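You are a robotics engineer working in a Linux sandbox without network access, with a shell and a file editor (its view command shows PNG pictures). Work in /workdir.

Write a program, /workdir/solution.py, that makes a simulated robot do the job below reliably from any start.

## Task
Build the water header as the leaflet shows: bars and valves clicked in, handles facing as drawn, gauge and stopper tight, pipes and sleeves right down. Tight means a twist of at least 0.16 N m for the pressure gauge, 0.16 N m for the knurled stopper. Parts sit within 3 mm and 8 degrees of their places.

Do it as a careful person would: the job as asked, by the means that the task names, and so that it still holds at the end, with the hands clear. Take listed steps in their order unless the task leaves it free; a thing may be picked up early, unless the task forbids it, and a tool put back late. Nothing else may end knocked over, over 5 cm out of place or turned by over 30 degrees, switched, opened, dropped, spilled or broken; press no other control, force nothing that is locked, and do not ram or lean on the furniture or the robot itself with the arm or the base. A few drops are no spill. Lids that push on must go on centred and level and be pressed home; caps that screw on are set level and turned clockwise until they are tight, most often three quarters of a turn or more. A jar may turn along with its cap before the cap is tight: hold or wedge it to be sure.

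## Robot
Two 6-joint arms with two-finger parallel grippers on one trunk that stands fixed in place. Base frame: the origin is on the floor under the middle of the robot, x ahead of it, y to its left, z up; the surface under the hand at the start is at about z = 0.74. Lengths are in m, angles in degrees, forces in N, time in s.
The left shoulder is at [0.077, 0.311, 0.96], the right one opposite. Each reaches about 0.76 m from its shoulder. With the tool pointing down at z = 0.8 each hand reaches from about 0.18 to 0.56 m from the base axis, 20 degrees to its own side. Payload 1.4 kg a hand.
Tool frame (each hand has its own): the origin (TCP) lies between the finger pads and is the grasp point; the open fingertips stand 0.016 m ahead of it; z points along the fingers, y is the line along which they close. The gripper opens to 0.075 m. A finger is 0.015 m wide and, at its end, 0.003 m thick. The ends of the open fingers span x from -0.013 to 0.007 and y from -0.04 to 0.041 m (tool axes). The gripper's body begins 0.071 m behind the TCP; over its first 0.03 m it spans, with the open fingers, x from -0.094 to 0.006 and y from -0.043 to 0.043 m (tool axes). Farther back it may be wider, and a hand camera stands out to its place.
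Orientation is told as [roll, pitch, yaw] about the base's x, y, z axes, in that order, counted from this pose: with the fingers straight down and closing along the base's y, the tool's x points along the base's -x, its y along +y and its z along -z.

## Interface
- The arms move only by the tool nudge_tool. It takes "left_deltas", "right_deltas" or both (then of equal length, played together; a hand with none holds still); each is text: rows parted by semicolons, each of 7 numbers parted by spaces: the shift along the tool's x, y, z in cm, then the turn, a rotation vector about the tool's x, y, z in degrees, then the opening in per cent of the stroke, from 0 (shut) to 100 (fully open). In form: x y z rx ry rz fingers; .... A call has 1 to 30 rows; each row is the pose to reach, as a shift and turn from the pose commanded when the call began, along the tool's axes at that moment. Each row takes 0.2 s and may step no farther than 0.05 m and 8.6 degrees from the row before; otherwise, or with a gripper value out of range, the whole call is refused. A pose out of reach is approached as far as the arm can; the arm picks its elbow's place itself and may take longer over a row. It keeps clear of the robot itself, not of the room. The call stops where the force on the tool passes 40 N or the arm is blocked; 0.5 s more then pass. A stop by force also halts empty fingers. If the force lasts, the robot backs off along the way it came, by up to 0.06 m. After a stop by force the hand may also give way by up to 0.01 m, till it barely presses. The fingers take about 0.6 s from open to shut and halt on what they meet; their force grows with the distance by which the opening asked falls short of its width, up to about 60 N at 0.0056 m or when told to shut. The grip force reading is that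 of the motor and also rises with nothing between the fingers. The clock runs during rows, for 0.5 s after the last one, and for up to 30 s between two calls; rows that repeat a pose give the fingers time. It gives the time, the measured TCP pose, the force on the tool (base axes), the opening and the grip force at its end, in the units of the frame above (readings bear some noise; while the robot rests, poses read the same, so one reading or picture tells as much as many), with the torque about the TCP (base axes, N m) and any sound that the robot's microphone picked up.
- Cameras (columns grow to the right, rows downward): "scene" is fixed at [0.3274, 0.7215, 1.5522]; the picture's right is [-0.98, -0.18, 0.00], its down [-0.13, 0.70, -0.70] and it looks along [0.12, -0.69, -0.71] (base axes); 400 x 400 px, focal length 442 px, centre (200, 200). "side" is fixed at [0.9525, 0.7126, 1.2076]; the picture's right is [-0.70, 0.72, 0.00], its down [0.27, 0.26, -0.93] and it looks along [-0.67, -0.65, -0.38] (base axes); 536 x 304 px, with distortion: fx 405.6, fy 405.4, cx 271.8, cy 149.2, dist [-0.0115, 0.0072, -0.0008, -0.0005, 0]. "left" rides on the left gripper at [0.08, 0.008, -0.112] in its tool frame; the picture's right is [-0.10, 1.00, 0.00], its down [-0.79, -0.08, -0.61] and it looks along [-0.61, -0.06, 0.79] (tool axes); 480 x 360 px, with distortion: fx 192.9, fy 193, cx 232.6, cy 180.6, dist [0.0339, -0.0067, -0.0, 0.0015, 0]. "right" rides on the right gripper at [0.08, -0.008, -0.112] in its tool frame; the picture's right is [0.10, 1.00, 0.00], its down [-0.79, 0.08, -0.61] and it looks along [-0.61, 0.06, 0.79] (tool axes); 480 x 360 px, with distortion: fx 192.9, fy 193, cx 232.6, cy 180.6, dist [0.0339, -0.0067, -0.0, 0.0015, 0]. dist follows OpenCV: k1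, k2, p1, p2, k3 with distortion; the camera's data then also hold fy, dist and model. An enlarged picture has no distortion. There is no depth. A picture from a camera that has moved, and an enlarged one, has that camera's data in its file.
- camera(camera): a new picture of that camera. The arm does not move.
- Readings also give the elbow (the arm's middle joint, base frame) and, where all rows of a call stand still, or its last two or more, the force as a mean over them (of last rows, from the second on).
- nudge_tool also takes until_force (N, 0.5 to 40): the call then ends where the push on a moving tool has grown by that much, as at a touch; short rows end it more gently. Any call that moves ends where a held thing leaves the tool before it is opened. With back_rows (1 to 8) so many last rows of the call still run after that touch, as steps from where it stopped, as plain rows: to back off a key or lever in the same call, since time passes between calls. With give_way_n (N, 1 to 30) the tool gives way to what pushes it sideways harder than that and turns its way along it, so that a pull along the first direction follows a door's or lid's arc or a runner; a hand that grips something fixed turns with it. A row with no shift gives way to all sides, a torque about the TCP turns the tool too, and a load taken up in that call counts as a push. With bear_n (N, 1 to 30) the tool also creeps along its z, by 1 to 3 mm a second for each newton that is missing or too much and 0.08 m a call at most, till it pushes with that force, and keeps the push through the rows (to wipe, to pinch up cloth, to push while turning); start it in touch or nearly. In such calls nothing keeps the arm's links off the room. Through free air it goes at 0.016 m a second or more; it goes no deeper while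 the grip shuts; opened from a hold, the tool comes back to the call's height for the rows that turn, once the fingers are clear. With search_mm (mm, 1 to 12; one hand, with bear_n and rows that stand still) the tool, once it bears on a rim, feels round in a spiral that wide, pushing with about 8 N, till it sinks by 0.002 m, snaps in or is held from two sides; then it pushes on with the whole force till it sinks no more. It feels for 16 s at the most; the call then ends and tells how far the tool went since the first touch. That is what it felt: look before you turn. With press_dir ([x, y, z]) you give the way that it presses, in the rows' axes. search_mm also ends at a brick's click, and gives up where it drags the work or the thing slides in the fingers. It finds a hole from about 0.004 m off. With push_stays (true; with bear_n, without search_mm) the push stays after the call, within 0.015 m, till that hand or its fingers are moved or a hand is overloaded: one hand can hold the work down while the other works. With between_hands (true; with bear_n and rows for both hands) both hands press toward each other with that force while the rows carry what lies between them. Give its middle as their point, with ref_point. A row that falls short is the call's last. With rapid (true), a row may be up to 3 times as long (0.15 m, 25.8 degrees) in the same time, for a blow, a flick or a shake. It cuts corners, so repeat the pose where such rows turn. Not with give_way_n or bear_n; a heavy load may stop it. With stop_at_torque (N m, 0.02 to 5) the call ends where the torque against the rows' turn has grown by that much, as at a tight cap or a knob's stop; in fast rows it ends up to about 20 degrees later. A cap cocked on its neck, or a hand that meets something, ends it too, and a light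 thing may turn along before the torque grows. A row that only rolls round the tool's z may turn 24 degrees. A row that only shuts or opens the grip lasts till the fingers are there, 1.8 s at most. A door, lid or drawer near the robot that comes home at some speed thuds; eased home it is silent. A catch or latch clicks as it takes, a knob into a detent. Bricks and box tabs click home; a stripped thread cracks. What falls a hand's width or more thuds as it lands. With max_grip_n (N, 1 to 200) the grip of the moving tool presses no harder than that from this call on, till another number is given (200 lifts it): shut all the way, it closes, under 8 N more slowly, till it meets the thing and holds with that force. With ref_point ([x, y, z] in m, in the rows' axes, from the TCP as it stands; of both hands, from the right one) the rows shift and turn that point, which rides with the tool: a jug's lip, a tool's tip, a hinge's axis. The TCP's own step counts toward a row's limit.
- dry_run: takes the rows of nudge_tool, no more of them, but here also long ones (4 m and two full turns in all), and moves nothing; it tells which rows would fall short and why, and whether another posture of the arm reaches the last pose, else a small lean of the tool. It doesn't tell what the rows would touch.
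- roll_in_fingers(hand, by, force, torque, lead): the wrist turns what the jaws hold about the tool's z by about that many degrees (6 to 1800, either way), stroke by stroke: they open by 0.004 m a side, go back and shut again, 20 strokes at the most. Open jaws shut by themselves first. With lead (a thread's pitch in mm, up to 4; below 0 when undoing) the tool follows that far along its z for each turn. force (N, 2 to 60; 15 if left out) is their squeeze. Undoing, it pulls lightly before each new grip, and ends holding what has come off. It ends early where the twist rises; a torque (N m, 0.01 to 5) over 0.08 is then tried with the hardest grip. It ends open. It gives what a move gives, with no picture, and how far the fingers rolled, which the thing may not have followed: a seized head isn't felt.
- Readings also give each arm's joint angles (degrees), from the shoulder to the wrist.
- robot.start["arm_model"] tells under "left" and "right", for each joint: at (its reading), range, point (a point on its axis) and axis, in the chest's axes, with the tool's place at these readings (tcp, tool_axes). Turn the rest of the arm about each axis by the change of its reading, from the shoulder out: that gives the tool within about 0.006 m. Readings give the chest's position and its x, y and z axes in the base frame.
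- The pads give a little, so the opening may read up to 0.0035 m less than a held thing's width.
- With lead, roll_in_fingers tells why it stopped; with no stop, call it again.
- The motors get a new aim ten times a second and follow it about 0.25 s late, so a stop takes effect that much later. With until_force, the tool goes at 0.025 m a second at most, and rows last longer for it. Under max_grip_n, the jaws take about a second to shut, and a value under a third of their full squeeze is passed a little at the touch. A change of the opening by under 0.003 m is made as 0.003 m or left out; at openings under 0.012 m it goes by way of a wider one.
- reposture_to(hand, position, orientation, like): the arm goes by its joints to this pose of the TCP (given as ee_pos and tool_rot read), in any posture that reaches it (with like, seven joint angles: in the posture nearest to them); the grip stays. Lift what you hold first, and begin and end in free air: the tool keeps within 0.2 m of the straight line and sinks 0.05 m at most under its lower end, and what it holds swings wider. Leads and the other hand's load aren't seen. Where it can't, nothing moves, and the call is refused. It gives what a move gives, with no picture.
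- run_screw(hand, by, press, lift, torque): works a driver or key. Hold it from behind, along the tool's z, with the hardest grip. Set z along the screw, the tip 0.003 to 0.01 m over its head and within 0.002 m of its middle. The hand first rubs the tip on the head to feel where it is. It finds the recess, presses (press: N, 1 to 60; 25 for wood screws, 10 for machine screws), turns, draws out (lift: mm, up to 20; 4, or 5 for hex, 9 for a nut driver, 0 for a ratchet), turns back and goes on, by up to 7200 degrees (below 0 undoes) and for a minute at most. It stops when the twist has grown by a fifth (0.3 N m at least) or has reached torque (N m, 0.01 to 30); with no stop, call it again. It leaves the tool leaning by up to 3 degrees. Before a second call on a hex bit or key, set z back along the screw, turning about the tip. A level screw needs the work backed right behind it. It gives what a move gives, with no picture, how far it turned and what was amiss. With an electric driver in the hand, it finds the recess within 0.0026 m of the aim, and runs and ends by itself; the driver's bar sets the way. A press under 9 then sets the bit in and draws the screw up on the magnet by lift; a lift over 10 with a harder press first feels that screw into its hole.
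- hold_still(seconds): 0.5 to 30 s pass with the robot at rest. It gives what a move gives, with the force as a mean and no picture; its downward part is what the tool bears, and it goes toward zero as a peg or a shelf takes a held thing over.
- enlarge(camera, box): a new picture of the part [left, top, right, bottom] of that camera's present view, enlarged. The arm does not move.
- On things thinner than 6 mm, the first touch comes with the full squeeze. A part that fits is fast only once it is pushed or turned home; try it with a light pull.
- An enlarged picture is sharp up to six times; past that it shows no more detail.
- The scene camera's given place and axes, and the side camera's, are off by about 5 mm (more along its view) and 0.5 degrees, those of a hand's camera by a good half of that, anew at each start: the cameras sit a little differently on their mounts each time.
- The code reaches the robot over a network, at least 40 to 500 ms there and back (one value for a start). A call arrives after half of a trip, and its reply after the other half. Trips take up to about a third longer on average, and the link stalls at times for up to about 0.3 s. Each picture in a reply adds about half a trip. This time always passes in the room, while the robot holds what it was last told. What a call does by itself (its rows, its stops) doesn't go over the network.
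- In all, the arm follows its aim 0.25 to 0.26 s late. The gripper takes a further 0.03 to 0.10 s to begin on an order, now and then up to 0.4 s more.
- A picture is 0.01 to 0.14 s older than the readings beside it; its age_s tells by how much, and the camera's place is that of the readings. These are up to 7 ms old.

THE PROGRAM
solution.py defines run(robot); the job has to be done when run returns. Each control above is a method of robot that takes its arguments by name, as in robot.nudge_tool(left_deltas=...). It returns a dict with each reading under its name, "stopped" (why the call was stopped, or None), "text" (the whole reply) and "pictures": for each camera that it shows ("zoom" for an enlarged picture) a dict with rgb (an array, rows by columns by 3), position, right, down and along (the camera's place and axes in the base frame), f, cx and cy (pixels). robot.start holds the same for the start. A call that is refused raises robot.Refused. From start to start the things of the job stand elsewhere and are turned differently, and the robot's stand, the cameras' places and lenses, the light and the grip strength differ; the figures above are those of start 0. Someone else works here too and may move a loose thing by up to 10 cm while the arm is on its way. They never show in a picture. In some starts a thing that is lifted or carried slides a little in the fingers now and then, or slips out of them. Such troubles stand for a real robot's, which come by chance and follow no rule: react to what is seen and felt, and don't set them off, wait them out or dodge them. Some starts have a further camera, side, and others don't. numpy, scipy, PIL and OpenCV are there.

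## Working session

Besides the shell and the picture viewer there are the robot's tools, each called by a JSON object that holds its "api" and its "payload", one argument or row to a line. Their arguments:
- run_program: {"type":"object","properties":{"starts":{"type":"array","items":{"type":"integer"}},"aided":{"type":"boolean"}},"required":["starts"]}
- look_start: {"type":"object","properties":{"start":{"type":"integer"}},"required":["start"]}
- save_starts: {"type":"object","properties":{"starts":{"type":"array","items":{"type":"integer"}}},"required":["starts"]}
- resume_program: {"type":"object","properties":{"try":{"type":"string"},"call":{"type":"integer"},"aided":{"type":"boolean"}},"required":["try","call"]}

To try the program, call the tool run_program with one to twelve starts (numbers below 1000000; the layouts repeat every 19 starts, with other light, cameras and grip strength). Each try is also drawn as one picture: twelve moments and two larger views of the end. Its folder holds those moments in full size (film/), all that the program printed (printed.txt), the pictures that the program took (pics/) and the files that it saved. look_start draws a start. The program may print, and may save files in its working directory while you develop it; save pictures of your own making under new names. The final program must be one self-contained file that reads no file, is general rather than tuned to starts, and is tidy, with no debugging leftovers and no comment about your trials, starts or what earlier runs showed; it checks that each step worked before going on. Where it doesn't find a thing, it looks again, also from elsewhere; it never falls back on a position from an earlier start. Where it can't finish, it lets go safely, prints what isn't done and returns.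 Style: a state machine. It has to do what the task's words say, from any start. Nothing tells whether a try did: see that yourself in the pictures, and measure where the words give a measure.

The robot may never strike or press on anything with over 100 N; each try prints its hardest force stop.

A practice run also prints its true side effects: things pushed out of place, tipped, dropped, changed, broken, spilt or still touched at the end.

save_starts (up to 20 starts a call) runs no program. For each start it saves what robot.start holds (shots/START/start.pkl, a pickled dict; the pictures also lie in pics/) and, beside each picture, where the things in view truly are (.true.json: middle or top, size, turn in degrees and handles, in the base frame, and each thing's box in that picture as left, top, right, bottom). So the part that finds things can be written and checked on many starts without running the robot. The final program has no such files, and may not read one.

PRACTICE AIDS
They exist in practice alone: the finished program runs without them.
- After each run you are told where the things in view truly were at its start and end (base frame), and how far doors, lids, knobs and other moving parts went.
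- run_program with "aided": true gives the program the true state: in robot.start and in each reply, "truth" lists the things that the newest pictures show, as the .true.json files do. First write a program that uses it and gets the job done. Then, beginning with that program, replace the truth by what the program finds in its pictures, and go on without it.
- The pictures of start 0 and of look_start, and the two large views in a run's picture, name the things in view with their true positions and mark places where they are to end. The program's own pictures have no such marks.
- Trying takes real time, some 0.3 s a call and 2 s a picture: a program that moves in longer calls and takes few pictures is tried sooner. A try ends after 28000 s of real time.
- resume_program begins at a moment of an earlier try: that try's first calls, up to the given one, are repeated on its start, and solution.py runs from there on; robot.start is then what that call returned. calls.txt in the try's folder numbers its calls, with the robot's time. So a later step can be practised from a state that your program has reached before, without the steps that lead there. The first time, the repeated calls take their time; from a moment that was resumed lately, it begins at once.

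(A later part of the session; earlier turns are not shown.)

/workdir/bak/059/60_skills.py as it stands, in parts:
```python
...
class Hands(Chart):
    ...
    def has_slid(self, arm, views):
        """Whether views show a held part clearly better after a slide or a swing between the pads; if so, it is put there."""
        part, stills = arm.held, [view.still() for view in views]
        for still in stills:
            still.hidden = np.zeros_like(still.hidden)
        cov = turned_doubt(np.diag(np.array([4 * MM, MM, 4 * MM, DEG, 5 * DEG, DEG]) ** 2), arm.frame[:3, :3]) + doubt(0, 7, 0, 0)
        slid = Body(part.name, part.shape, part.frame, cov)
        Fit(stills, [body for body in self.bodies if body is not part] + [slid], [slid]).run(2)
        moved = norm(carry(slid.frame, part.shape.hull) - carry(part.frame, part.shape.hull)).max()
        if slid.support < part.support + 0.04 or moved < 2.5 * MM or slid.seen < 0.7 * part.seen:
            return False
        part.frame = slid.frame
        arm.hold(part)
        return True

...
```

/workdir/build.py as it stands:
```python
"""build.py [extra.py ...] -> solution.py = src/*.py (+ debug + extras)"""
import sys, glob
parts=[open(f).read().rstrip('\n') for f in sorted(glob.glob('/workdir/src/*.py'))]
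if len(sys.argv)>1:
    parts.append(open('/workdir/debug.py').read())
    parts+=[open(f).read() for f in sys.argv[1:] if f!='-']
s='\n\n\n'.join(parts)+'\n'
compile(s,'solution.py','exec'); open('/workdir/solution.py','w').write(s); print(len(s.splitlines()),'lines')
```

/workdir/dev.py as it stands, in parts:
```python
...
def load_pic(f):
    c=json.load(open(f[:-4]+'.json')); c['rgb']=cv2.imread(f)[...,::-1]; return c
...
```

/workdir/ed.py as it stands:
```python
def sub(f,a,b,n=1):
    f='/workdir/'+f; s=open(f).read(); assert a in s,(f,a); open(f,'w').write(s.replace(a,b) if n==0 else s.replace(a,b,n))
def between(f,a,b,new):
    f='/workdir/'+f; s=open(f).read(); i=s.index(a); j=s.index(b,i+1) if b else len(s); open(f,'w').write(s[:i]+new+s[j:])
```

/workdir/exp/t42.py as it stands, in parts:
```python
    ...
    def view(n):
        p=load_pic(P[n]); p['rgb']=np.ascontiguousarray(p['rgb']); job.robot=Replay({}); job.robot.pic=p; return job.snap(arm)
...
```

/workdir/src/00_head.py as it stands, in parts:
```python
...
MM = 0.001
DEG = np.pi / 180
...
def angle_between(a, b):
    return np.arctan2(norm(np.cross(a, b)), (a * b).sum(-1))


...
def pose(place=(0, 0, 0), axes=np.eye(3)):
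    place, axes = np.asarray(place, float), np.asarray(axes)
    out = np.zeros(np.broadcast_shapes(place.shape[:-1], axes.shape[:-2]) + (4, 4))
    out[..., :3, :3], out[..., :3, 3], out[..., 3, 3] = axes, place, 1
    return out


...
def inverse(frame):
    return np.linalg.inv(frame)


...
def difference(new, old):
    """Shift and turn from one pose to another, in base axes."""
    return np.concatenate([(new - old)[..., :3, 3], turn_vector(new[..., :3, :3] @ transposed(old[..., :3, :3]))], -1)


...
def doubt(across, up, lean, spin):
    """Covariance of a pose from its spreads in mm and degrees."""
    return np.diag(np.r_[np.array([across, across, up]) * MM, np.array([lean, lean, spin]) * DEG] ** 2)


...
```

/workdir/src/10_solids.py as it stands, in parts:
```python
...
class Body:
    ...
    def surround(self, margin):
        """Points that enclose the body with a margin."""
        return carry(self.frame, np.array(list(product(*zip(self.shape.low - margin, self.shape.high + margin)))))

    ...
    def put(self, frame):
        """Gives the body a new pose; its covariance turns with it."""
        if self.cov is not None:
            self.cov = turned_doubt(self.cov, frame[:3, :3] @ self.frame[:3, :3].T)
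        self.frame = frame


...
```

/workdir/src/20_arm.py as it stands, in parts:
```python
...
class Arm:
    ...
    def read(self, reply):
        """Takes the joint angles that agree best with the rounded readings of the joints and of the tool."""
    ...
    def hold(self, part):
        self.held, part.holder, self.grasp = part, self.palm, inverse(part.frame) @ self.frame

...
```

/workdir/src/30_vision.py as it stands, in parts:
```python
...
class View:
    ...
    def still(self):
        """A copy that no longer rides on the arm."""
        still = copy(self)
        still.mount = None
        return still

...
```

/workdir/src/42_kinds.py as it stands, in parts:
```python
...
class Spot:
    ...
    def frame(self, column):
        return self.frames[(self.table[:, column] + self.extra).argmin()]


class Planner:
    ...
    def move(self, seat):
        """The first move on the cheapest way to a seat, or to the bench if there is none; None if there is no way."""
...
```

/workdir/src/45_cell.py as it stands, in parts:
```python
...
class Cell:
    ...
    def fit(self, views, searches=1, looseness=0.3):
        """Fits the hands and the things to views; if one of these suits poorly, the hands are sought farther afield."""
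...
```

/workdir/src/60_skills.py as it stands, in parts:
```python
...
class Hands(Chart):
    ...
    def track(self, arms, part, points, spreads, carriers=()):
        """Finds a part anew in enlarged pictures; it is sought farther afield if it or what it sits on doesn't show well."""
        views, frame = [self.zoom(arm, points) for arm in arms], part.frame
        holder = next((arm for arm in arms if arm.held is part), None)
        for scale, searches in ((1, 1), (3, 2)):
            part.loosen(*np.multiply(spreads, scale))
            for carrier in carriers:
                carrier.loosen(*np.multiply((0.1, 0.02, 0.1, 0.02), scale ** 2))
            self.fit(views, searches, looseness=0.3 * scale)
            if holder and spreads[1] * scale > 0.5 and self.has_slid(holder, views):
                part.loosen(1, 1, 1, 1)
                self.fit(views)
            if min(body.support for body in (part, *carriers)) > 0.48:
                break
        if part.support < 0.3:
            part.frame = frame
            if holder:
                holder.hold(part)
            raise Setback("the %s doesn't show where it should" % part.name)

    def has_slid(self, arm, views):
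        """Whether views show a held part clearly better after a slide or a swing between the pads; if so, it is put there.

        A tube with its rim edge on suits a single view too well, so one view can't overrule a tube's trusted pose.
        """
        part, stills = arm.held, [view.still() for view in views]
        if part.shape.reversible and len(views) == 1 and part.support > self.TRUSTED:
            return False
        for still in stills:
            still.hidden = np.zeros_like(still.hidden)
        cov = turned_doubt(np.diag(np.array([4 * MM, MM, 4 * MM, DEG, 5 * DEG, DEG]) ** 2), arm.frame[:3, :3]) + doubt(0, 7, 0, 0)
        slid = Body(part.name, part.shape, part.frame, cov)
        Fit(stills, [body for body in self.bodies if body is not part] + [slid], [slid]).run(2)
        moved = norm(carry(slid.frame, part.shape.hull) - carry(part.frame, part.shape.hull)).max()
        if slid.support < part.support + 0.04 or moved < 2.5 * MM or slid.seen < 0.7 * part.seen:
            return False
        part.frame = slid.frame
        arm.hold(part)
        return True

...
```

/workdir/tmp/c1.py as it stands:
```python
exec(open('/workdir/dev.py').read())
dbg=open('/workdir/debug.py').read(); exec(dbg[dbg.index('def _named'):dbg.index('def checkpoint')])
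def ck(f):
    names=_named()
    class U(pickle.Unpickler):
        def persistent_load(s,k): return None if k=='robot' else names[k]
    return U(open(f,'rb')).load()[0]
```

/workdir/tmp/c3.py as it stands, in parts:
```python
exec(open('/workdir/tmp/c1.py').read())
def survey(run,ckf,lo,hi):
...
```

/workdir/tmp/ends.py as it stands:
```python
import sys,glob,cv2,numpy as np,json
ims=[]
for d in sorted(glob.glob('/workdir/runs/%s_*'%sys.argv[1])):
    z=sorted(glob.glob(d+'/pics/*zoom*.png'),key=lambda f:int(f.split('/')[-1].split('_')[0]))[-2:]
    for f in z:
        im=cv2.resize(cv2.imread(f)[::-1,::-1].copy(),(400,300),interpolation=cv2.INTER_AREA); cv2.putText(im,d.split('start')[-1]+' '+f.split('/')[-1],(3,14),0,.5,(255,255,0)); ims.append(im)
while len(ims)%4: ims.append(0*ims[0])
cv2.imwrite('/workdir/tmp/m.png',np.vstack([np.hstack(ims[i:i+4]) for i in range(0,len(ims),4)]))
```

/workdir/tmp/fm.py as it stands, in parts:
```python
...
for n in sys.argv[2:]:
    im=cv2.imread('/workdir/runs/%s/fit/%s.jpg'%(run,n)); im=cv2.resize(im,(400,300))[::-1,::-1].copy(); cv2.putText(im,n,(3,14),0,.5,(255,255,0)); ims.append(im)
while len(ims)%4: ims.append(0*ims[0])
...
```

```bash
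cd /workdir; grep -n "def snap" -A16 src/45_cell.py; ls runs/060_start528/ck | awk -F_ '$1>=1150 && $1<=1172'; grep -n "^116[2-6]\b" runs/060_start528/calls.txt | cut -c1-140; ls runs/060_start528/pics | awk -F_ '$1>=1205 && $1<=1240' | grep png | tr '\n' ' '; grep -n "def load_pic" -A8 dev.py; sed -n '/^def checkpoint/,/^def [a-z]*(/p' debug.py | head -12
```

```text
212:    def snap(self, arm, box=None):
213-        picture = self.picture(arm, box)
214-        if arm.has_crept(picture):
215-            self.call("hold_still", seconds=0.5)
216-            picture = self.picture(arm, box)
217-        view = View(picture, arm.palm)
218-        if box is None:
219-            arm.lens = view
220-        view.arm, view.width, view.q = arm, arm.width, arm.q
221-        self.recall(view)
222-        bodies = arm.bodies[:3] + ([arm.held] if arm.held else []) + self.other(arm).bodies
223-        view.hidden = view.mask([points for body in bodies for points in body.corners()], int(view.f / 45))
224-        return view
225-
226-    @staticmethod
227-    def recall(view):
228-        """Thinks of an arm as standing where it stood for a view."""
1150_CHECK.pkl
1152_CHOOSE.pkl
1165_ENTER.pkl
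1162:1162 1750.7 s nudge_tool
1163:1163 1751.6 s nudge_tool
1164:1164 1753.7 s nudge_tool
1165:1165 1753.9 s enlarge
1166:1166 1758.4 s nudge_tool
1205_zoom.png 1206_zoom.png 1208_zoom.png 1209_zoom.png 1214_zoom.png 1215_zoom.png 1219_left.png 1220_zoom.png 1223_zoom.png 1228_zoom.png 1230_left.png 1231_zoom.png 1233_zoom.png 1236_right.png 1237_zoom.png 1238_zoom.png 1240_zoom.png 5:def load_pic(f):
6-    c=json.load(open(f[:-4]+'.json')); c['rgb']=cv2.imread(f)[...,::-1]; return c
7-def draw(view,bodies,k=1,outline=None,text=''):
8-    im=cv2.resize(np.clip(view.rgb[...,::-1],0,255).astype('u1'),None,fx=k,fy=k,interpolation=cv2.INTER_CUBIC)
9-    o=outline or Outline(view,Scene(bodies),np.ones(len(bodies),bool))
10-    sh=getattr(o,'share',np.ones(len(o.points)))
11-    for p,s in zip((o.pixels+.5)*k-.5,sh):
12-        cv2.circle(im,(int(p[0]*16),int(p[1]*16)),10,(0,255,0) if s>.4 else (255,0,255),-1,cv2.LINE_AA,4)
13-    cv2.putText(im,text,(3,12),0,.42,(255,255,0))
def checkpoint(obj,name):
    ids={id(v):k for k,v in _named().items()}
    class P(pickle.Pickler):
        def reducer_override(s,o):
            if isinstance(o,View): return View.__new__,(View,),{k:v for k,v in o.__dict__.items() if k not in('rgb','hidden') or o in obj.views}
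            return NotImplemented
        def persistent_id(s,o): return 'robot' if isinstance(o,Proxy) else ids.get(id(o))
    os.makedirs('ck',exist_ok=True)
    P(open('ck/%04d_%s.pkl'%(DBG.calls,name),'wb')).dump((obj,DBG.calls))
def restore(f,robot=None):
```

```bash
cd /workdir; cat > tmp/e.py <<'EOF'
from ed import sub
f='src/60_skills.py'
sub(f,'''        """Whether views show a held part clearly better after a slide or a swing between the pads; if so, it is put there.

        A tube with its rim edge on suits a single view too well, so one view can't overrule a tube's trusted pose.
        """
        part, stills = arm.held, [view.still() for view in views]
        if part.shape.reversible and len(views) == 1 and part.support > self.TRUSTED:
            return False
''','''        """Whether views show a held part clearly better after a slide or a swing between the pads; if so, it is put there."""
        part, stills = arm.held, [view.still() for view in views]
''')
sub(f,'''        """Finds a part anew in enlarged pictures; it is sought farther afield if it or what it sits on doesn't show well."""
''','''        """Finds a part anew in enlarged pictures; it is sought farther afield if it or what it sits on doesn't show well.

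        A tube with its rim edge on suits a single view too well, so a held one isn't sought there without need.
        """
''')
sub(f,'''            self.fit(views, searches, looseness=0.3 * scale)
''','''            self.fit(views, searches, looseness=0.3 * scale)
            if holder and part.shape.reversible and len(views) == 1 and part.support > self.TRUSTED:
                break
''')
EOF
PYTHONPATH=. python tmp/e.py; python build.py
cat > tmp/c4.py <<'EOF'
exec(open('/workdir/tmp/c1.py').read())
import re
out=[]
for run in sys.argv[1:]:
    d='/workdir/runs/'+run
    calls=[int(l.split()[0]) for l in open(d+'/calls.txt') if l.split()[-1]=='enlarge']
    pics=sorted(glob.glob(d+'/pics/*_zoom.png'),key=lambda f:int(f.split('/')[-1].split('_')[0]))
    assert len(calls)==len(pics),(len(calls),len(pics))
    pic=dict(zip(calls,pics))
    for f in sorted(glob.glob(d+'/ck/*_ENTER.pkl')):
        n=int(f.split('/')[-1][:4])
        if n<950 or n not in pic: continue
        job=ck(f); move=job.move; arm,part=move.arm,move.part
        if part.name!='sleeve' or arm.held is not part: continue
        rel=lambda: difference(inverse(arm.grasp),inverse(move.grip))
        was=rel()[4]/DEG
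        p=load_pic(pic[n]); job.picture=lambda a,b: p; arm.has_crept=lambda p: False
        part.put(arm.frame@inverse(move.grip)@pose()); arm.hold(part); part.cov=doubt(0.7,0.7,1,1)
        try: job.track([arm],part,part.surround(18*MM),(1,1,1.5,1.5))
        except Setback: pass
        print(run[4:],n,'tilt %2.0f was %5.1f now %5.1f sup %.2f seen %d'%(angle_between(arm.frame[:3,2],-Z)/DEG,was,rel()[4]/DEG,part.support,part.seen*1000),flush=True)
EOF
python tmp/c4.py 060_start528 060_start529 060_start525 059_start516 059_start511 059_start514 058_start505 2>&1 | tail -40
```

```text
3084 lines
start528 1051 tilt 49 was  -0.5 now   4.9 sup 0.68 seen 113
start528 1121 tilt 38 was  -1.1 now  -1.4 sup 0.47 seen 122
start528 1165 tilt 44 was   8.8 now  -0.1 sup 0.47 seen 117
start528 1403 tilt 18 was  -0.8 now  -1.2 sup 0.66 seen 136
start528 1448 tilt 29 was   0.3 now   0.4 sup 0.55 seen 129
start529 1084 tilt 27 was  -1.9 now  -2.0 sup 0.61 seen 132
start529 1135 tilt 32 was  -3.4 now  -3.0 sup 0.63 seen 130
start529 1180 tilt 45 was  -0.2 now  -0.1 sup 0.48 seen 117
start529 1295 tilt 42 was  -1.9 now  -1.6 sup 0.58 seen 118
start529 1380 tilt 38 was  -0.7 now  -0.2 sup 0.76 seen 62
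start525 1085 tilt 28 was  -2.8 now  -2.7 sup 0.76 seen 132
start525 1136 tilt 44 was  -0.5 now  -0.5 sup 0.53 seen 117
start525 1311 tilt 42 was   1.3 now   0.8 sup 0.63 seen 120
start525 1363 tilt 36 was  -0.2 now  -0.3 sup 0.57 seen 127
start525 1436 tilt 26 was   1.9 now   2.5 sup 0.59 seen 131
start516 1045 tilt 33 was  -2.1 now  -1.9 sup 0.67 seen 129
start516 1162 tilt 34 was  -1.7 now  -1.1 sup 0.47 seen 128
start516 1228 tilt 40 was  16.3 now  -0.9 sup 0.47 seen 124
start516 1347 tilt 41 was   0.9 now   0.8 sup 0.58 seen 122
start516 1400 tilt 30 was  -0.9 now   0.8 sup 0.50 seen 131
start516 1457 tilt 19 was   1.2 now   1.5 sup 0.59 seen 135
start511 1144 tilt 40 was  -2.1 now  -2.0 sup 0.70 seen 122
start511 1194 tilt 37 was  -2.2 now  -1.7 sup 0.51 seen 122
start511 1246 tilt 29 was  -2.0 now  -1.9 sup 0.75 seen 131
start511 1298 tilt 46 was   1.3 now   1.0 sup 0.56 seen 117
start511 1406 tilt 41 was   0.9 now   0.7 sup 0.58 seen 120
start514 1294 tilt 32 was  -0.1 now  -0.3 sup 0.64 seen 130
start514 1364 tilt 45 was  -0.2 now  -0.2 sup 0.52 seen 117
start514 1425 tilt 41 was   0.4 now   0.4 sup 0.52 seen 121
start514 1510 tilt 26 was  -0.5 now  -0.6 sup 0.55 seen 132
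start514 1646 tilt 26 was   0.5 now   0.3 sup 0.87 seen 114
start505 1102 tilt 31 was  -3.7 now  -3.7 sup 0.52 seen 129
start505 1147 tilt 25 was  -2.9 now  -2.2 sup 0.55 seen 132
start505 1214 tilt 38 was  -2.3 now  -1.4 sup 0.45 seen 122
start505 1283 tilt 45 was   0.1 now   0.0 sup 0.56 seen 117
start505 1384 tilt 13 was  -1.7 now  -1.5 sup 0.69 seen 141
start505 1442 tilt 34 was  -0.2 now  -0.4 sup 0.88 seen 114
```

```bash
cd /workdir; python build.py; python tmp/unused.py; mkdir -p bak/061; cp src/* bak/061/; cp solution.py bak/061_solution.py; md5sum solution.py; cat > tmp/mem.sh <<'EOF'
for i in $(seq 1 900); do echo "$(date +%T) $(free -m | awk '/Mem/{print $3,$7}') $(ps -eo rss,comm --sort=-rss | awk 'NR>1 && NR<5{printf "%d ",$1/1024}')"; sleep 8; done
EOF
nohup bash tmp/mem.sh > tmp/mem.txt 2>&1 &
```

```text
3084 lines
once: []
attr stored never loaded: []
longest line 130 lines 3084
['            print("setback:", setback)', '        print("not done: " + ", ".join(undone) if undone else "the header is built")']
eb8fd1d2293aeb5d65e7cebce5c1e193  solution.py
```

{"api": "run_program", "payload": {
  "starts": [600,601,602,603,604,605,606,607,608,609]
}}

```text
start 600: the program ran to its end; ended at 1747 s after 1241 calls; force stops 0; side effects: none; picture: runs/061_start600/film.png
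truly, at the start (base frame, m): blue pipe stub middle [0.496, 0.514, 0.796], turned -83.0 degrees; copper sleeve middle [0.335, -0.356, 0.749], turned 165.0 degrees; blue pipe stub middle [0.502, 0.464, 0.796], turned -83.0 degrees; copper sleeve middle [0.348, -0.266, 0.764], turned -108.0 degrees; blue pipe stub middle [0.507, 0.415, 0.796], turned -83.0 degrees; copper sleeve middle [0.363, -0.219, 0.764], turned -108.0 degrees; red pipe stub middle [0.513, 0.365, 0.796], turned -83.0 degrees; copper sleeve middle [0.378, -0.171, 0.764], turned -108.0 degrees; red pipe stub middle [0.519, 0.315, 0.796], turned -83.0 degrees; copper sleeve middle [0.457, -0.101, 0.748], turned 101.0 degrees; cold water bar middle [0.277, 0.43, 0.754], turned 116.0 degrees; blue handled valve middle [0.459, -0.144, 0.778], turned -108.0 degrees; blue handled valve middle [0.444, -0.192, 0.778], turned -108.0 degrees; blue handled valve middle [0.429, -0.24, 0.778], turned -108.0 degrees; hot water bar middle [0.423, 0.468, 0.77], turned 107.0 degrees; red handled valve middle [0.413, -0.287, 0.778], turned -108.0 degrees
truly, at the end (base frame, m): blue pipe stub middle [0.46, 0.169, 0.878], turned -161.0 degrees; copper sleeve middle [0.459, 0.07, 0.846], turned -120.0 degrees; blue pipe stub middle [0.46, 0.12, 0.878], turned 158.0 degrees; copper sleeve middle [0.552, 0.144, 0.866], turned -61.0 degrees; blue pipe stub middle [0.459, 0.07, 0.878], turned -145.0 degrees; copper sleeve middle [0.552, 0.094, 0.866], turned -65.0 degrees; red pipe stub middle [0.552, 0.094, 0.898], turned -88.0 degrees; copper sleeve middle [0.46, 0.119, 0.846], turned -79.0 degrees; red pipe stub middle [0.552, 0.144, 0.898], turned -115.0 degrees; copper sleeve middle [0.46, 0.17, 0.846], turned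 83.0 degrees; cold water bar middle [0.46, 0.098, 0.783], turned -90.0 degrees; blue handled valve middle [0.454, 0.17, 0.824], turned -91.0 degrees; blue handled valve middle [0.454, 0.07, 0.824], turned -90.0 degrees; blue handled valve middle [0.454, 0.12, 0.824], turned -90.0 degrees; hot water bar middle [0.552, 0.098, 0.803], turned -90.0 degrees; red handled valve middle [0.546, 0.145, 0.844], turned -90.0 degrees
the header is built

start 601: the program ran to its end; ended at 1890 s after 1542 calls; force stops 0; side effects: none; picture: runs/061_start601/film.png
truly, at the start (base frame, m): blue pipe stub middle [0.589, 0.411, 0.796], turned -106.0 degrees; copper sleeve middle [0.425, -0.37, 0.764], turned -90.0 degrees; blue pipe stub middle [0.575, 0.363, 0.796], turned -106.0 degrees; copper sleeve middle [0.425, -0.32, 0.764], turned -90.0 degrees; blue pipe stub middle [0.561, 0.315, 0.796], turned -106.0 degrees; copper sleeve middle [0.425, -0.27, 0.764], turned -90.0 degrees; red pipe stub middle [0.548, 0.267, 0.796], turned -106.0 degrees; copper sleeve middle [0.425, -0.22, 0.764], turned -90.0 degrees; red pipe stub middle [0.534, 0.218, 0.796], turned -106.0 degrees; copper sleeve middle [0.425, -0.17, 0.764], turned -90.0 degrees; cold water bar middle [0.368, 0.249, 0.77], turned -109.0 degrees; blue handled valve middle [0.498, -0.119, 0.774], turned -169.0 degrees; blue handled valve middle [0.494, -0.22, 0.778], turned -90.0 degrees; blue handled valve middle [0.494, -0.27, 0.778], turned -90.0 degrees; hot water bar middle [0.49, 0.336, 0.777], turned -106.0 degrees; red handled valve middle [0.494, -0.32, 0.778], turned -90.0 degrees
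truly, at the end (base frame, m): blue pipe stub middle [0.46, 0.12, 0.878], turned -103.0 degrees; copper sleeve middle [0.46, 0.021, 0.846], turned -33.0 degrees; blue pipe stub middle [0.459, 0.071, 0.878], turned 145.0 degrees; copper sleeve middle [0.46, 0.071, 0.846], turned -41.0 degrees; blue pipe stub middle [0.459, 0.021, 0.878], turned -165.0 degrees; copper sleeve middle [0.551, 0.045, 0.866], turned -57.0 degrees; red pipe stub middle [0.552, 0.095, 0.898], turned -107.0 degrees; copper sleeve middle [0.46, 0.12, 0.846], turned -61.0 degrees; red pipe stub middle [0.552, 0.046, 0.898], turned -84.0 degrees; copper sleeve middle [0.552, 0.095, 0.866], turned -47.0 degrees; cold water bar middle [0.46, 0.048, 0.783], turned -90.0 degrees; blue handled valve middle [0.454, 0.07, 0.824], turned -91.0 degrees; blue handled valve middle [0.454, 0.12, 0.824], turned -91.0 degrees; blue handled valve middle [0.454, 0.02, 0.824], turned -90.0 degrees; hot water bar middle [0.552, 0.048, 0.803], turned -90.0 degrees; red handled valve middle [0.546, 0.095, 0.844], turned -90.0 degrees
the header is built

start 602: the program ran to its end; ended at 2101 s after 1280 calls; force stops 0; side effects: none; picture: runs/061_start602/film.png
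truly, at the start (base frame, m): blue pipe stub middle [0.521, 0.483, 0.796], turned -81.0 degrees; copper sleeve middle [0.401, -0.347, 0.764], turned -91.0 degrees; blue pipe stub middle [0.529, 0.433, 0.796], turned -81.0 degrees; copper sleeve middle [0.402, -0.297, 0.764], turned -91.0 degrees; blue pipe stub middle [0.537, 0.384, 0.796], turned -81.0 degrees; copper sleeve middle [0.403, -0.247, 0.764], turned -91.0 degrees; red pipe stub middle [0.545, 0.334, 0.796], turned -81.0 degrees; copper sleeve middle [0.403, -0.197, 0.764], turned -91.0 degrees; red pipe stub middle [0.553, 0.285, 0.796], turned -81.0 degrees; copper sleeve middle [0.419, -0.118, 0.763], turned -140.0 degrees; cold water bar middle [0.321, 0.38, 0.764], turned 65.0 degrees; blue handled valve middle [0.473, -0.149, 0.778], turned -91.0 degrees; blue handled valve middle [0.472, -0.199, 0.778], turned -91.0 degrees; blue handled valve middle [0.472, -0.249, 0.778], turned -91.0 degrees; hot water bar middle [0.438, 0.441, 0.77], turned -95.0 degrees; red handled valve middle [0.471, -0.299, 0.778], turned -91.0 degrees
truly, at the end (base frame, m): blue pipe stub middle [0.46, 0.12, 0.878], turned -156.0 degrees; copper sleeve middle [0.46, 0.02, 0.846], turned -44.0 degrees; blue pipe stub middle [0.459, 0.071, 0.878], turned 144.0 degrees; copper sleeve middle [0.552, 0.044, 0.866], turned -67.0 degrees; blue pipe stub middle [0.46, 0.02, 0.878], turned -168.0 degrees; copper sleeve middle [0.46, 0.071, 0.846], turned -40.0 degrees; red pipe stub middle [0.552, 0.044, 0.898], turned -98.0 degrees; copper sleeve middle [0.461, 0.12, 0.846], turned -77.0 degrees; red pipe stub middle [0.552, 0.094, 0.898], turned -152.0 degrees; copper sleeve middle [0.553, 0.094, 0.866], turned -121.0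 degrees; cold water bar middle [0.46, 0.048, 0.783], turned -90.0 degrees; blue handled valve middle [0.454, 0.12, 0.824], turned -90.0 degrees; blue handled valve middle [0.454, 0.07, 0.824], turned -92.0 degrees; blue handled valve middle [0.454, 0.02, 0.824], turned -90.0 degrees; hot water bar middle [0.552, 0.048, 0.803], turned -90.0 degrees; red handled valve middle [0.546, 0.095, 0.844], turned -91.0 degrees
the header is built

start 603: the program ran to its end; ended at 2087 s after 1340 calls; force stops 0; side effects: none; picture: runs/061_start603/film.png
truly, at the start (base frame, m): blue pipe stub middle [0.526, 0.352, 0.796], turned -84.0 degrees; copper sleeve middle [0.342, -0.488, 0.748], turned 176.0 degrees; blue pipe stub middle [0.532, 0.302, 0.796], turned -84.0 degrees; copper sleeve middle [0.33, -0.401, 0.764], turned -89.0 degrees; blue pipe stub middle [0.538, 0.253, 0.796], turned -84.0 degrees; copper sleeve middle [0.329, -0.351, 0.764], turned -89.0 degrees; red pipe stub middle [0.543, 0.203, 0.796], turned -84.0 degrees; copper sleeve middle [0.328, -0.301, 0.764], turned -89.0 degrees; red pipe stub middle [0.549, 0.153, 0.796], turned -84.0 degrees; copper sleeve middle [0.347, -0.205, 0.749], turned 179.0 degrees; cold water bar middle [0.339, 0.316, 0.768], turned -178.0 degrees; blue handled valve middle [0.397, -0.251, 0.778], turned -89.0 degrees; blue handled valve middle [0.397, -0.301, 0.778], turned -89.0 degrees; blue handled valve middle [0.398, -0.351, 0.778], turned -89.0 degrees; hot water bar middle [0.457, 0.168, 0.77], turned -85.0 degrees; red handled valve middle [0.399, -0.401, 0.778], turned -89.0 degrees
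truly, at the end (base frame, m): blue pipe stub middle [0.46, 0.019, 0.878], turned 175.0 degrees; copper sleeve middle [0.461, -0.08, 0.846], turned -58.0 degrees; blue pipe stub middle [0.46, -0.08, 0.878], turned -86.0 degrees; copper sleeve middle [0.551, -0.005, 0.866], turned 18.0 degrees; blue pipe stub middle [0.46, -0.03, 0.878], turned -125.0 degrees; copper sleeve middle [0.551, -0.056, 0.866], turned -96.0 degrees; red pipe stub middle [0.551, -0.056, 0.898], turned -97.0 degrees; copper sleeve middle [0.46, 0.02, 0.846], turned -71.0 degrees; red pipe stub middle [0.552, -0.006, 0.898], turned -131.0 degrees; copper sleeve middle [0.46, -0.03, 0.846], turned 69.0 degrees; cold water bar middle [0.46, -0.052, 0.783], turned -90.0 degrees; blue handled valve middle [0.454, 0.02, 0.824], turned -91.0 degrees; blue handled valve middle [0.454, -0.03, 0.824], turned -89.0 degrees; blue handled valve middle [0.454, -0.08, 0.824], turned -91.0 degrees; hot water bar middle [0.552, -0.052, 0.803], turned -90.0 degrees; red handled valve middle [0.546, -0.006, 0.844], turned -90.0 degrees
the header is built

start 604: the program ran to its end; ended at 2388 s after 1534 calls; force stops 0; side effects: none; picture: runs/061_start604/film.png
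truly, at the start (base frame, m): blue pipe stub middle [0.554, 0.457, 0.796], turned -87.0 degrees; copper sleeve middle [0.288, -0.35, 0.764], turned -89.0 degrees; blue pipe stub middle [0.556, 0.407, 0.796], turned -87.0 degrees; copper sleeve middle [0.287, -0.3, 0.764], turned -89.0 degrees; blue pipe stub middle [0.559, 0.357, 0.796], turned -87.0 degrees; copper sleeve middle [0.286, -0.25, 0.764], turned -89.0 degrees; red pipe stub middle [0.562, 0.307, 0.796], turned -87.0 degrees; copper sleeve middle [0.285, -0.2, 0.764], turned -89.0 degrees; red pipe stub middle [0.564, 0.257, 0.796], turned -87.0 degrees; copper sleeve middle [0.284, -0.15, 0.764], turned -89.0 degrees; cold water bar middle [0.352, 0.342, 0.763], turned -62.0 degrees; blue handled valve middle [0.55, -0.124, 0.774], turned -168.0 degrees; blue handled valve middle [0.354, -0.199, 0.778], turned -89.0 degrees; blue handled valve middle [0.355, -0.249, 0.778], turned -89.0 degrees; hot water bar middle [0.519, 0.24, 0.77], turned 90.0 degrees; red handled valve middle [0.356, -0.299, 0.778], turned -89.0 degrees
truly, at the end (base frame, m): blue pipe stub middle [0.459, 0.02, 0.878], turned -167.0 degrees; copper sleeve middle [0.552, 0.095, 0.866], turned -96.0 degrees; blue pipe stub middle [0.459, 0.12, 0.879], turned 151.0 degrees; copper sleeve middle [0.552, 0.045, 0.866], turned -44.0 degrees; blue pipe stub middle [0.46, 0.07, 0.878], turned -145.0 degrees; copper sleeve middle [0.46, 0.02, 0.846], turned -100.0 degrees; red pipe stub middle [0.552, 0.045, 0.898], turned -100.0 degrees; copper sleeve middle [0.459, 0.12, 0.847], turned -47.0 degrees; red pipe stub middle [0.552, 0.095, 0.898], turned -131.0 degrees; copper sleeve middle [0.46, 0.07, 0.846], turned -44.0 degrees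; cold water bar middle [0.46, 0.048, 0.783], turned -90.0 degrees; blue handled valve middle [0.454, 0.07, 0.824], turned -90.0 degrees; blue handled valve middle [0.454, 0.12, 0.825], turned -90.0 degrees; blue handled valve middle [0.454, 0.02, 0.824], turned -90.0 degrees; hot water bar middle [0.552, 0.048, 0.803], turned -90.0 degrees; red handled valve middle [0.546, 0.095, 0.844], turned -91.0 degrees
the header is built

start 605: the program ran to its end; ended at 2147 s after 1458 calls; force stops 0; side effects: none; picture: runs/061_start605/film.png
truly, at the start (base frame, m): blue pipe stub middle [0.458, 0.509, 0.796], turned -67.0 degrees; copper sleeve middle [0.453, -0.357, 0.75], turned -13.0 degrees; blue pipe stub middle [0.477, 0.462, 0.796], turned -67.0 degrees; copper sleeve middle [0.425, -0.27, 0.764], turned -90.0 degrees; blue pipe stub middle [0.497, 0.416, 0.796], turned -67.0 degrees; copper sleeve middle [0.425, -0.22, 0.764], turned -90.0 degrees; red pipe stub middle [0.516, 0.37, 0.796], turned -67.0 degrees; copper sleeve middle [0.425, -0.17, 0.764], turned -90.0 degrees; red pipe stub middle [0.535, 0.324, 0.796], turned -67.0 degrees; copper sleeve middle [0.448, -0.096, 0.764], turned 161.0 degrees; cold water bar middle [0.286, 0.356, 0.761], turned -80.0 degrees; blue handled valve middle [0.494, -0.12, 0.778], turned -90.0 degrees; blue handled valve middle [0.494, -0.17, 0.778], turned -90.0 degrees; blue handled valve middle [0.494, -0.22, 0.778], turned -90.0 degrees; hot water bar middle [0.41, 0.483, 0.77], turned 126.0 degrees; red handled valve middle [0.494, -0.27, 0.778], turned -90.0 degrees
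truly, at the end (base frame, m): blue pipe stub middle [0.46, 0.07, 0.878], turned -159.0 degrees; copper sleeve middle [0.46, 0.07, 0.846], turned -91.0 degrees; blue pipe stub middle [0.46, 0.17, 0.878], turned -31.0 degrees; copper sleeve middle [0.46, 0.17, 0.846], turned -60.0 degrees; blue pipe stub middle [0.46, 0.12, 0.878], turned -145.0 degrees; copper sleeve middle [0.459, 0.12, 0.846], turned -50.0 degrees; red pipe stub middle [0.553, 0.145, 0.898], turned -93.0 degrees; copper sleeve middle [0.552, 0.095, 0.866], turned -53.0 degrees; red pipe stub middle [0.552, 0.096, 0.898], turned -55.0 degrees; copper sleeve middle [0.553, 0.145, 0.866], turned -169.0 degrees; cold water bar middle [0.46, 0.098, 0.783], turned -90.0 degrees; blue handled valve middle [0.454, 0.07, 0.824], turned -90.0 degrees; blue handled valve middle [0.454, 0.17, 0.824], turned -90.0 degrees; blue handled valve middle [0.454, 0.12, 0.824], turned -91.0 degrees; hot water bar middle [0.552, 0.098, 0.803], turned -90.0 degrees; red handled valve middle [0.546, 0.145, 0.844], turned -90.0 degrees
setback: the cold bar doesn't show where it should
setback: the hand was stopped while it turned the gauge
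the header is built

start 606: the program ran to its end; ended at 2751 s after 1741 calls; force stops 0; side effects: none; picture: runs/061_start606/film.png
truly, at the start (base frame, m): blue pipe stub middle [0.524, 0.539, 0.796], turned -82.0 degrees; copper sleeve middle [0.389, -0.329, 0.764], turned -91.0 degrees; blue pipe stub middle [0.53, 0.49, 0.796], turned -82.0 degrees; copper sleeve middle [0.391, -0.279, 0.764], turned -91.0 degrees; blue pipe stub middle [0.537, 0.44, 0.796], turned -82.0 degrees; copper sleeve middle [0.392, -0.229, 0.764], turned -91.0 degrees; red pipe stub middle [0.543, 0.391, 0.796], turned -82.0 degrees; copper sleeve middle [0.393, -0.179, 0.764], turned -91.0 degrees; red pipe stub middle [0.55, 0.341, 0.796], turned -82.0 degrees; copper sleeve middle [0.394, -0.129, 0.764], turned -91.0 degrees; cold water bar middle [0.389, 0.289, 0.77], turned 75.0 degrees; blue handled valve middle [0.463, -0.131, 0.778], turned -91.0 degrees; blue handled valve middle [0.462, -0.181, 0.778], turned -91.0 degrees; blue handled valve middle [0.461, -0.231, 0.778], turned -91.0 degrees; hot water bar middle [0.462, 0.431, 0.777], turned -82.0 degrees; red handled valve middle [0.459, -0.281, 0.778], turned -91.0 degrees
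truly, at the end (base frame, m): blue pipe stub middle [0.51, 0.07, 0.878], turned -114.0 degrees; copper sleeve middle [0.511, 0.17, 0.846], turned -73.0 degrees; blue pipe stub middle [0.51, 0.121, 0.878], turned 131.0 degrees; copper sleeve middle [0.602, 0.144, 0.866], turned -45.0 degrees; blue pipe stub middle [0.51, 0.17, 0.878], turned -37.0 degrees; copper sleeve middle [0.603, 0.096, 0.866], turned -64.0 degrees; red pipe stub middle [0.602, 0.145, 0.898], turned -94.0 degrees; copper sleeve middle [0.51, 0.07, 0.846], turned -57.0 degrees; red pipe stub middle [0.603, 0.096, 0.898], turned -68.0 degrees; copper sleeve middle [0.51, 0.121, 0.846], turned -47.0 degrees; cold water bar middle [0.51, 0.098, 0.783], turned -90.0 degrees; blue handled valve middle [0.504, 0.17, 0.824], turned -90.0 degrees; blue handled valve middle [0.504, 0.12, 0.824], turned -91.0 degrees; blue handled valve middle [0.504, 0.07, 0.824], turned -91.0 degrees; hot water bar middle [0.602, 0.098, 0.803], turned -90.0 degrees; red handled valve middle [0.596, 0.145, 0.844], turned -90.0 degrees
setback: the gauge has slipped from the hand
setback: the red valve doesn't show where it should
the header is built

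start 607: the program ran to its end; ended at 2356 s after 1523 calls; force stops 0; side effects: none; picture: runs/061_start607/film.png
truly, at the start (base frame, m): blue pipe stub middle [0.557, 0.457, 0.796], turned -87.0 degrees; copper sleeve middle [0.445, -0.4, 0.748], turned -102.0 degrees; blue pipe stub middle [0.56, 0.407, 0.796], turned -87.0 degrees; copper sleeve middle [0.431, -0.311, 0.764], turned -90.0 degrees; blue pipe stub middle [0.563, 0.357, 0.796], turned -87.0 degrees; copper sleeve middle [0.431, -0.261, 0.764], turned -90.0 degrees; red pipe stub middle [0.566, 0.307, 0.796], turned -87.0 degrees; copper sleeve middle [0.431, -0.211, 0.764], turned -90.0 degrees; red pipe stub middle [0.568, 0.257, 0.796], turned -87.0 degrees; copper sleeve middle [0.43, -0.161, 0.764], turned -90.0 degrees; cold water bar middle [0.398, 0.268, 0.77], turned -73.0 degrees; blue handled valve middle [0.499, -0.161, 0.778], turned -90.0 degrees; blue handled valve middle [0.5, -0.211, 0.778], turned -90.0 degrees; blue handled valve middle [0.5, -0.261, 0.778], turned -90.0 degrees; hot water bar middle [0.49, 0.4, 0.77], turned -84.0 degrees; red handled valve middle [0.5, -0.311, 0.778], turned -90.0 degrees
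truly, at the end (base frame, m): blue pipe stub middle [0.459, 0.02, 0.878], turned -159.0 degrees; copper sleeve middle [0.46, 0.12, 0.846], turned 33.0 degrees; blue pipe stub middle [0.46, 0.12, 0.878], turned 150.0 degrees; copper sleeve middle [0.553, 0.045, 0.866], turned -52.0 degrees; blue pipe stub middle [0.46, 0.071, 0.878], turned -144.0 degrees; copper sleeve middle [0.459, 0.07, 0.846], turned -51.0 degrees; red pipe stub middle [0.553, 0.046, 0.898], turned -102.0 degrees; copper sleeve middle [0.459, 0.019, 0.846], turned -66.0 degrees; red pipe stub middle [0.552, 0.095, 0.898], turned -118.0 degrees; copper sleeve middle [0.552, 0.095, 0.866], turned -25.0 degrees; cold water bar middle [0.46, 0.048, 0.783], turned -90.0 degrees; blue handled valve middle [0.454, 0.12, 0.824], turned -90.0 degrees; blue handled valve middle [0.454, 0.07, 0.824], turned -90.0 degrees; blue handled valve middle [0.454, 0.02, 0.824], turned -90.0 degrees; hot water bar middle [0.552, 0.048, 0.803], turned -90.0 degrees; red handled valve middle [0.546, 0.095, 0.844], turned -91.0 degrees
the header is built

start 608: the program ran to its end; ended at 1961 s after 1489 calls; force stops 0; side effects: none; picture: runs/061_start608/film.png
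truly, at the start (base frame, m): blue pipe stub middle [0.454, 0.39, 0.796], turned -82.0 degrees; copper sleeve middle [0.349, -0.457, 0.764], turned -96.0 degrees; blue pipe stub middle [0.461, 0.34, 0.796], turned -82.0 degrees; copper sleeve middle [0.354, -0.407, 0.764], turned -96.0 degrees; blue pipe stub middle [0.468, 0.291, 0.796], turned -82.0 degrees; copper sleeve middle [0.359, -0.357, 0.764], turned -96.0 degrees; red pipe stub middle [0.475, 0.241, 0.796], turned -82.0 degrees; copper sleeve middle [0.364, -0.308, 0.764], turned -96.0 degrees; red pipe stub middle [0.482, 0.192, 0.796], turned -82.0 degrees; copper sleeve middle [0.369, -0.258, 0.764], turned -96.0 degrees; cold water bar middle [0.235, 0.232, 0.763], turned 138.0 degrees; blue handled valve middle [0.488, -0.188, 0.76], turned -3.0 degrees; blue handled valve middle [0.433, -0.315, 0.778], turned -96.0 degrees; blue handled valve middle [0.428, -0.364, 0.778], turned -96.0 degrees; hot water bar middle [0.404, 0.194, 0.77], turned -66.0 degrees; red handled valve middle [0.423, -0.414, 0.778], turned -96.0 degrees
truly, at the end (base frame, m): blue pipe stub middle [0.459, 0.02, 0.878], turned -156.0 degrees; copper sleeve middle [0.459, -0.03, 0.846], turned -38.0 degrees; blue pipe stub middle [0.46, 0.07, 0.878], turned 158.0 degrees; copper sleeve middle [0.551, 0.044, 0.866], turned -8.0 degrees; blue pipe stub middle [0.459, -0.03, 0.878], turned -71.0 degrees; copper sleeve middle [0.46, 0.07, 0.846], turned -39.0 degrees; red pipe stub middle [0.552, 0.045, 0.898], turned -99.0 degrees; copper sleeve middle [0.46, 0.021, 0.846], turned -54.0 degrees; red pipe stub middle [0.552, -0.005, 0.898], turned -88.0 degrees; copper sleeve middle [0.552, -0.005, 0.866], turned -71.0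 degrees; cold water bar middle [0.46, -0.002, 0.783], turned -90.0 degrees; blue handled valve middle [0.454, -0.03, 0.824], turned -90.0 degrees; blue handled valve middle [0.454, 0.07, 0.824], turned -89.0 degrees; blue handled valve middle [0.454, 0.02, 0.824], turned -90.0 degrees; hot water bar middle [0.552, -0.002, 0.803], turned -90.0 degrees; red handled valve middle [0.546, 0.045, 0.844], turned -91.0 degrees
the header is built

start 609: the program ran to its end; ended at 1843 s after 1364 calls; force stops 0; side effects: none; picture: runs/061_start609/film.png
truly, at the start (base frame, m): blue pipe stub middle [0.575, 0.45, 0.796], turned -90.0 degrees; copper sleeve middle [0.444, -0.407, 0.749], turned -28.0 degrees; blue pipe stub middle [0.575, 0.4, 0.796], turned -90.0 degrees; copper sleeve middle [0.425, -0.32, 0.764], turned -90.0 degrees; blue pipe stub middle [0.575, 0.35, 0.796], turned -90.0 degrees; copper sleeve middle [0.425, -0.27, 0.764], turned -90.0 degrees; red pipe stub middle [0.575, 0.3, 0.796], turned -90.0 degrees; copper sleeve middle [0.425, -0.22, 0.764], turned -90.0 degrees; red pipe stub middle [0.575, 0.25, 0.796], turned -90.0 degrees; copper sleeve middle [0.468, -0.128, 0.748], turned 88.0 degrees; cold water bar middle [0.352, 0.253, 0.754], turned 113.0 degrees; blue handled valve middle [0.494, -0.17, 0.778], turned -90.0 degrees; blue handled valve middle [0.494, -0.22, 0.778], turned -90.0 degrees; blue handled valve middle [0.494, -0.27, 0.778], turned -90.0 degrees; hot water bar middle [0.497, 0.173, 0.768], turned 105.0 degrees; red handled valve middle [0.494, -0.32, 0.778], turned -90.0 degrees
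truly, at the end (base frame, m): blue pipe stub middle [0.46, 0.07, 0.878], turned 179.0 degrees; copper sleeve middle [0.459, 0.02, 0.846], turned 125.0 degrees; blue pipe stub middle [0.46, 0.12, 0.878], turned -110.0 degrees; copper sleeve middle [0.552, 0.094, 0.866], turned -58.0 degrees; blue pipe stub middle [0.459, 0.02, 0.878], turned -150.0 degrees; copper sleeve middle [0.46, 0.12, 0.846], turned -49.0 degrees; red pipe stub middle [0.553, 0.044, 0.898], turned -107.0 degrees; copper sleeve middle [0.46, 0.07, 0.846], turned -61.0 degrees; red pipe stub middle [0.552, 0.094, 0.898], turned -131.0 degrees; copper sleeve middle [0.553, 0.044, 0.866], turned 64.0 degrees; cold water bar middle [0.46, 0.048, 0.783], turned -90.0 degrees; blue handled valve middle [0.454, 0.07, 0.824], turned -91.0 degrees; blue handled valve middle [0.454, 0.12, 0.824], turned -90.0 degrees; blue handled valve middle [0.454, 0.02, 0.824], turned -91.0 degrees; hot water bar middle [0.552, 0.048, 0.803], turned -90.0 degrees; red handled valve middle [0.546, 0.095, 0.844], turned -89.0 degrees
the header is built
```

```bash
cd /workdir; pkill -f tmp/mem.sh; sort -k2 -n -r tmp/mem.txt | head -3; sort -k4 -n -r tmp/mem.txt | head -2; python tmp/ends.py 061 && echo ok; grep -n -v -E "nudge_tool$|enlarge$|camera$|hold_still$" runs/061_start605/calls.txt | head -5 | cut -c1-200
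```

```text
20:06:31 2229 1754 236 236 235 
20:05:59 2229 1754 236 235 235 
20:06:15 2225 1759 236 236 235 
20:20:33 1968 2016 246 219 199 
20:07:28 1922 2061 236 204 190 
ok
1:1 0.8 s reposture_to
13:13 15.7 s reposture_to
25:25 32.5 s reposture_to
46:46 64.8 s reposture_to
65:65 123.7 s reposture_to
```

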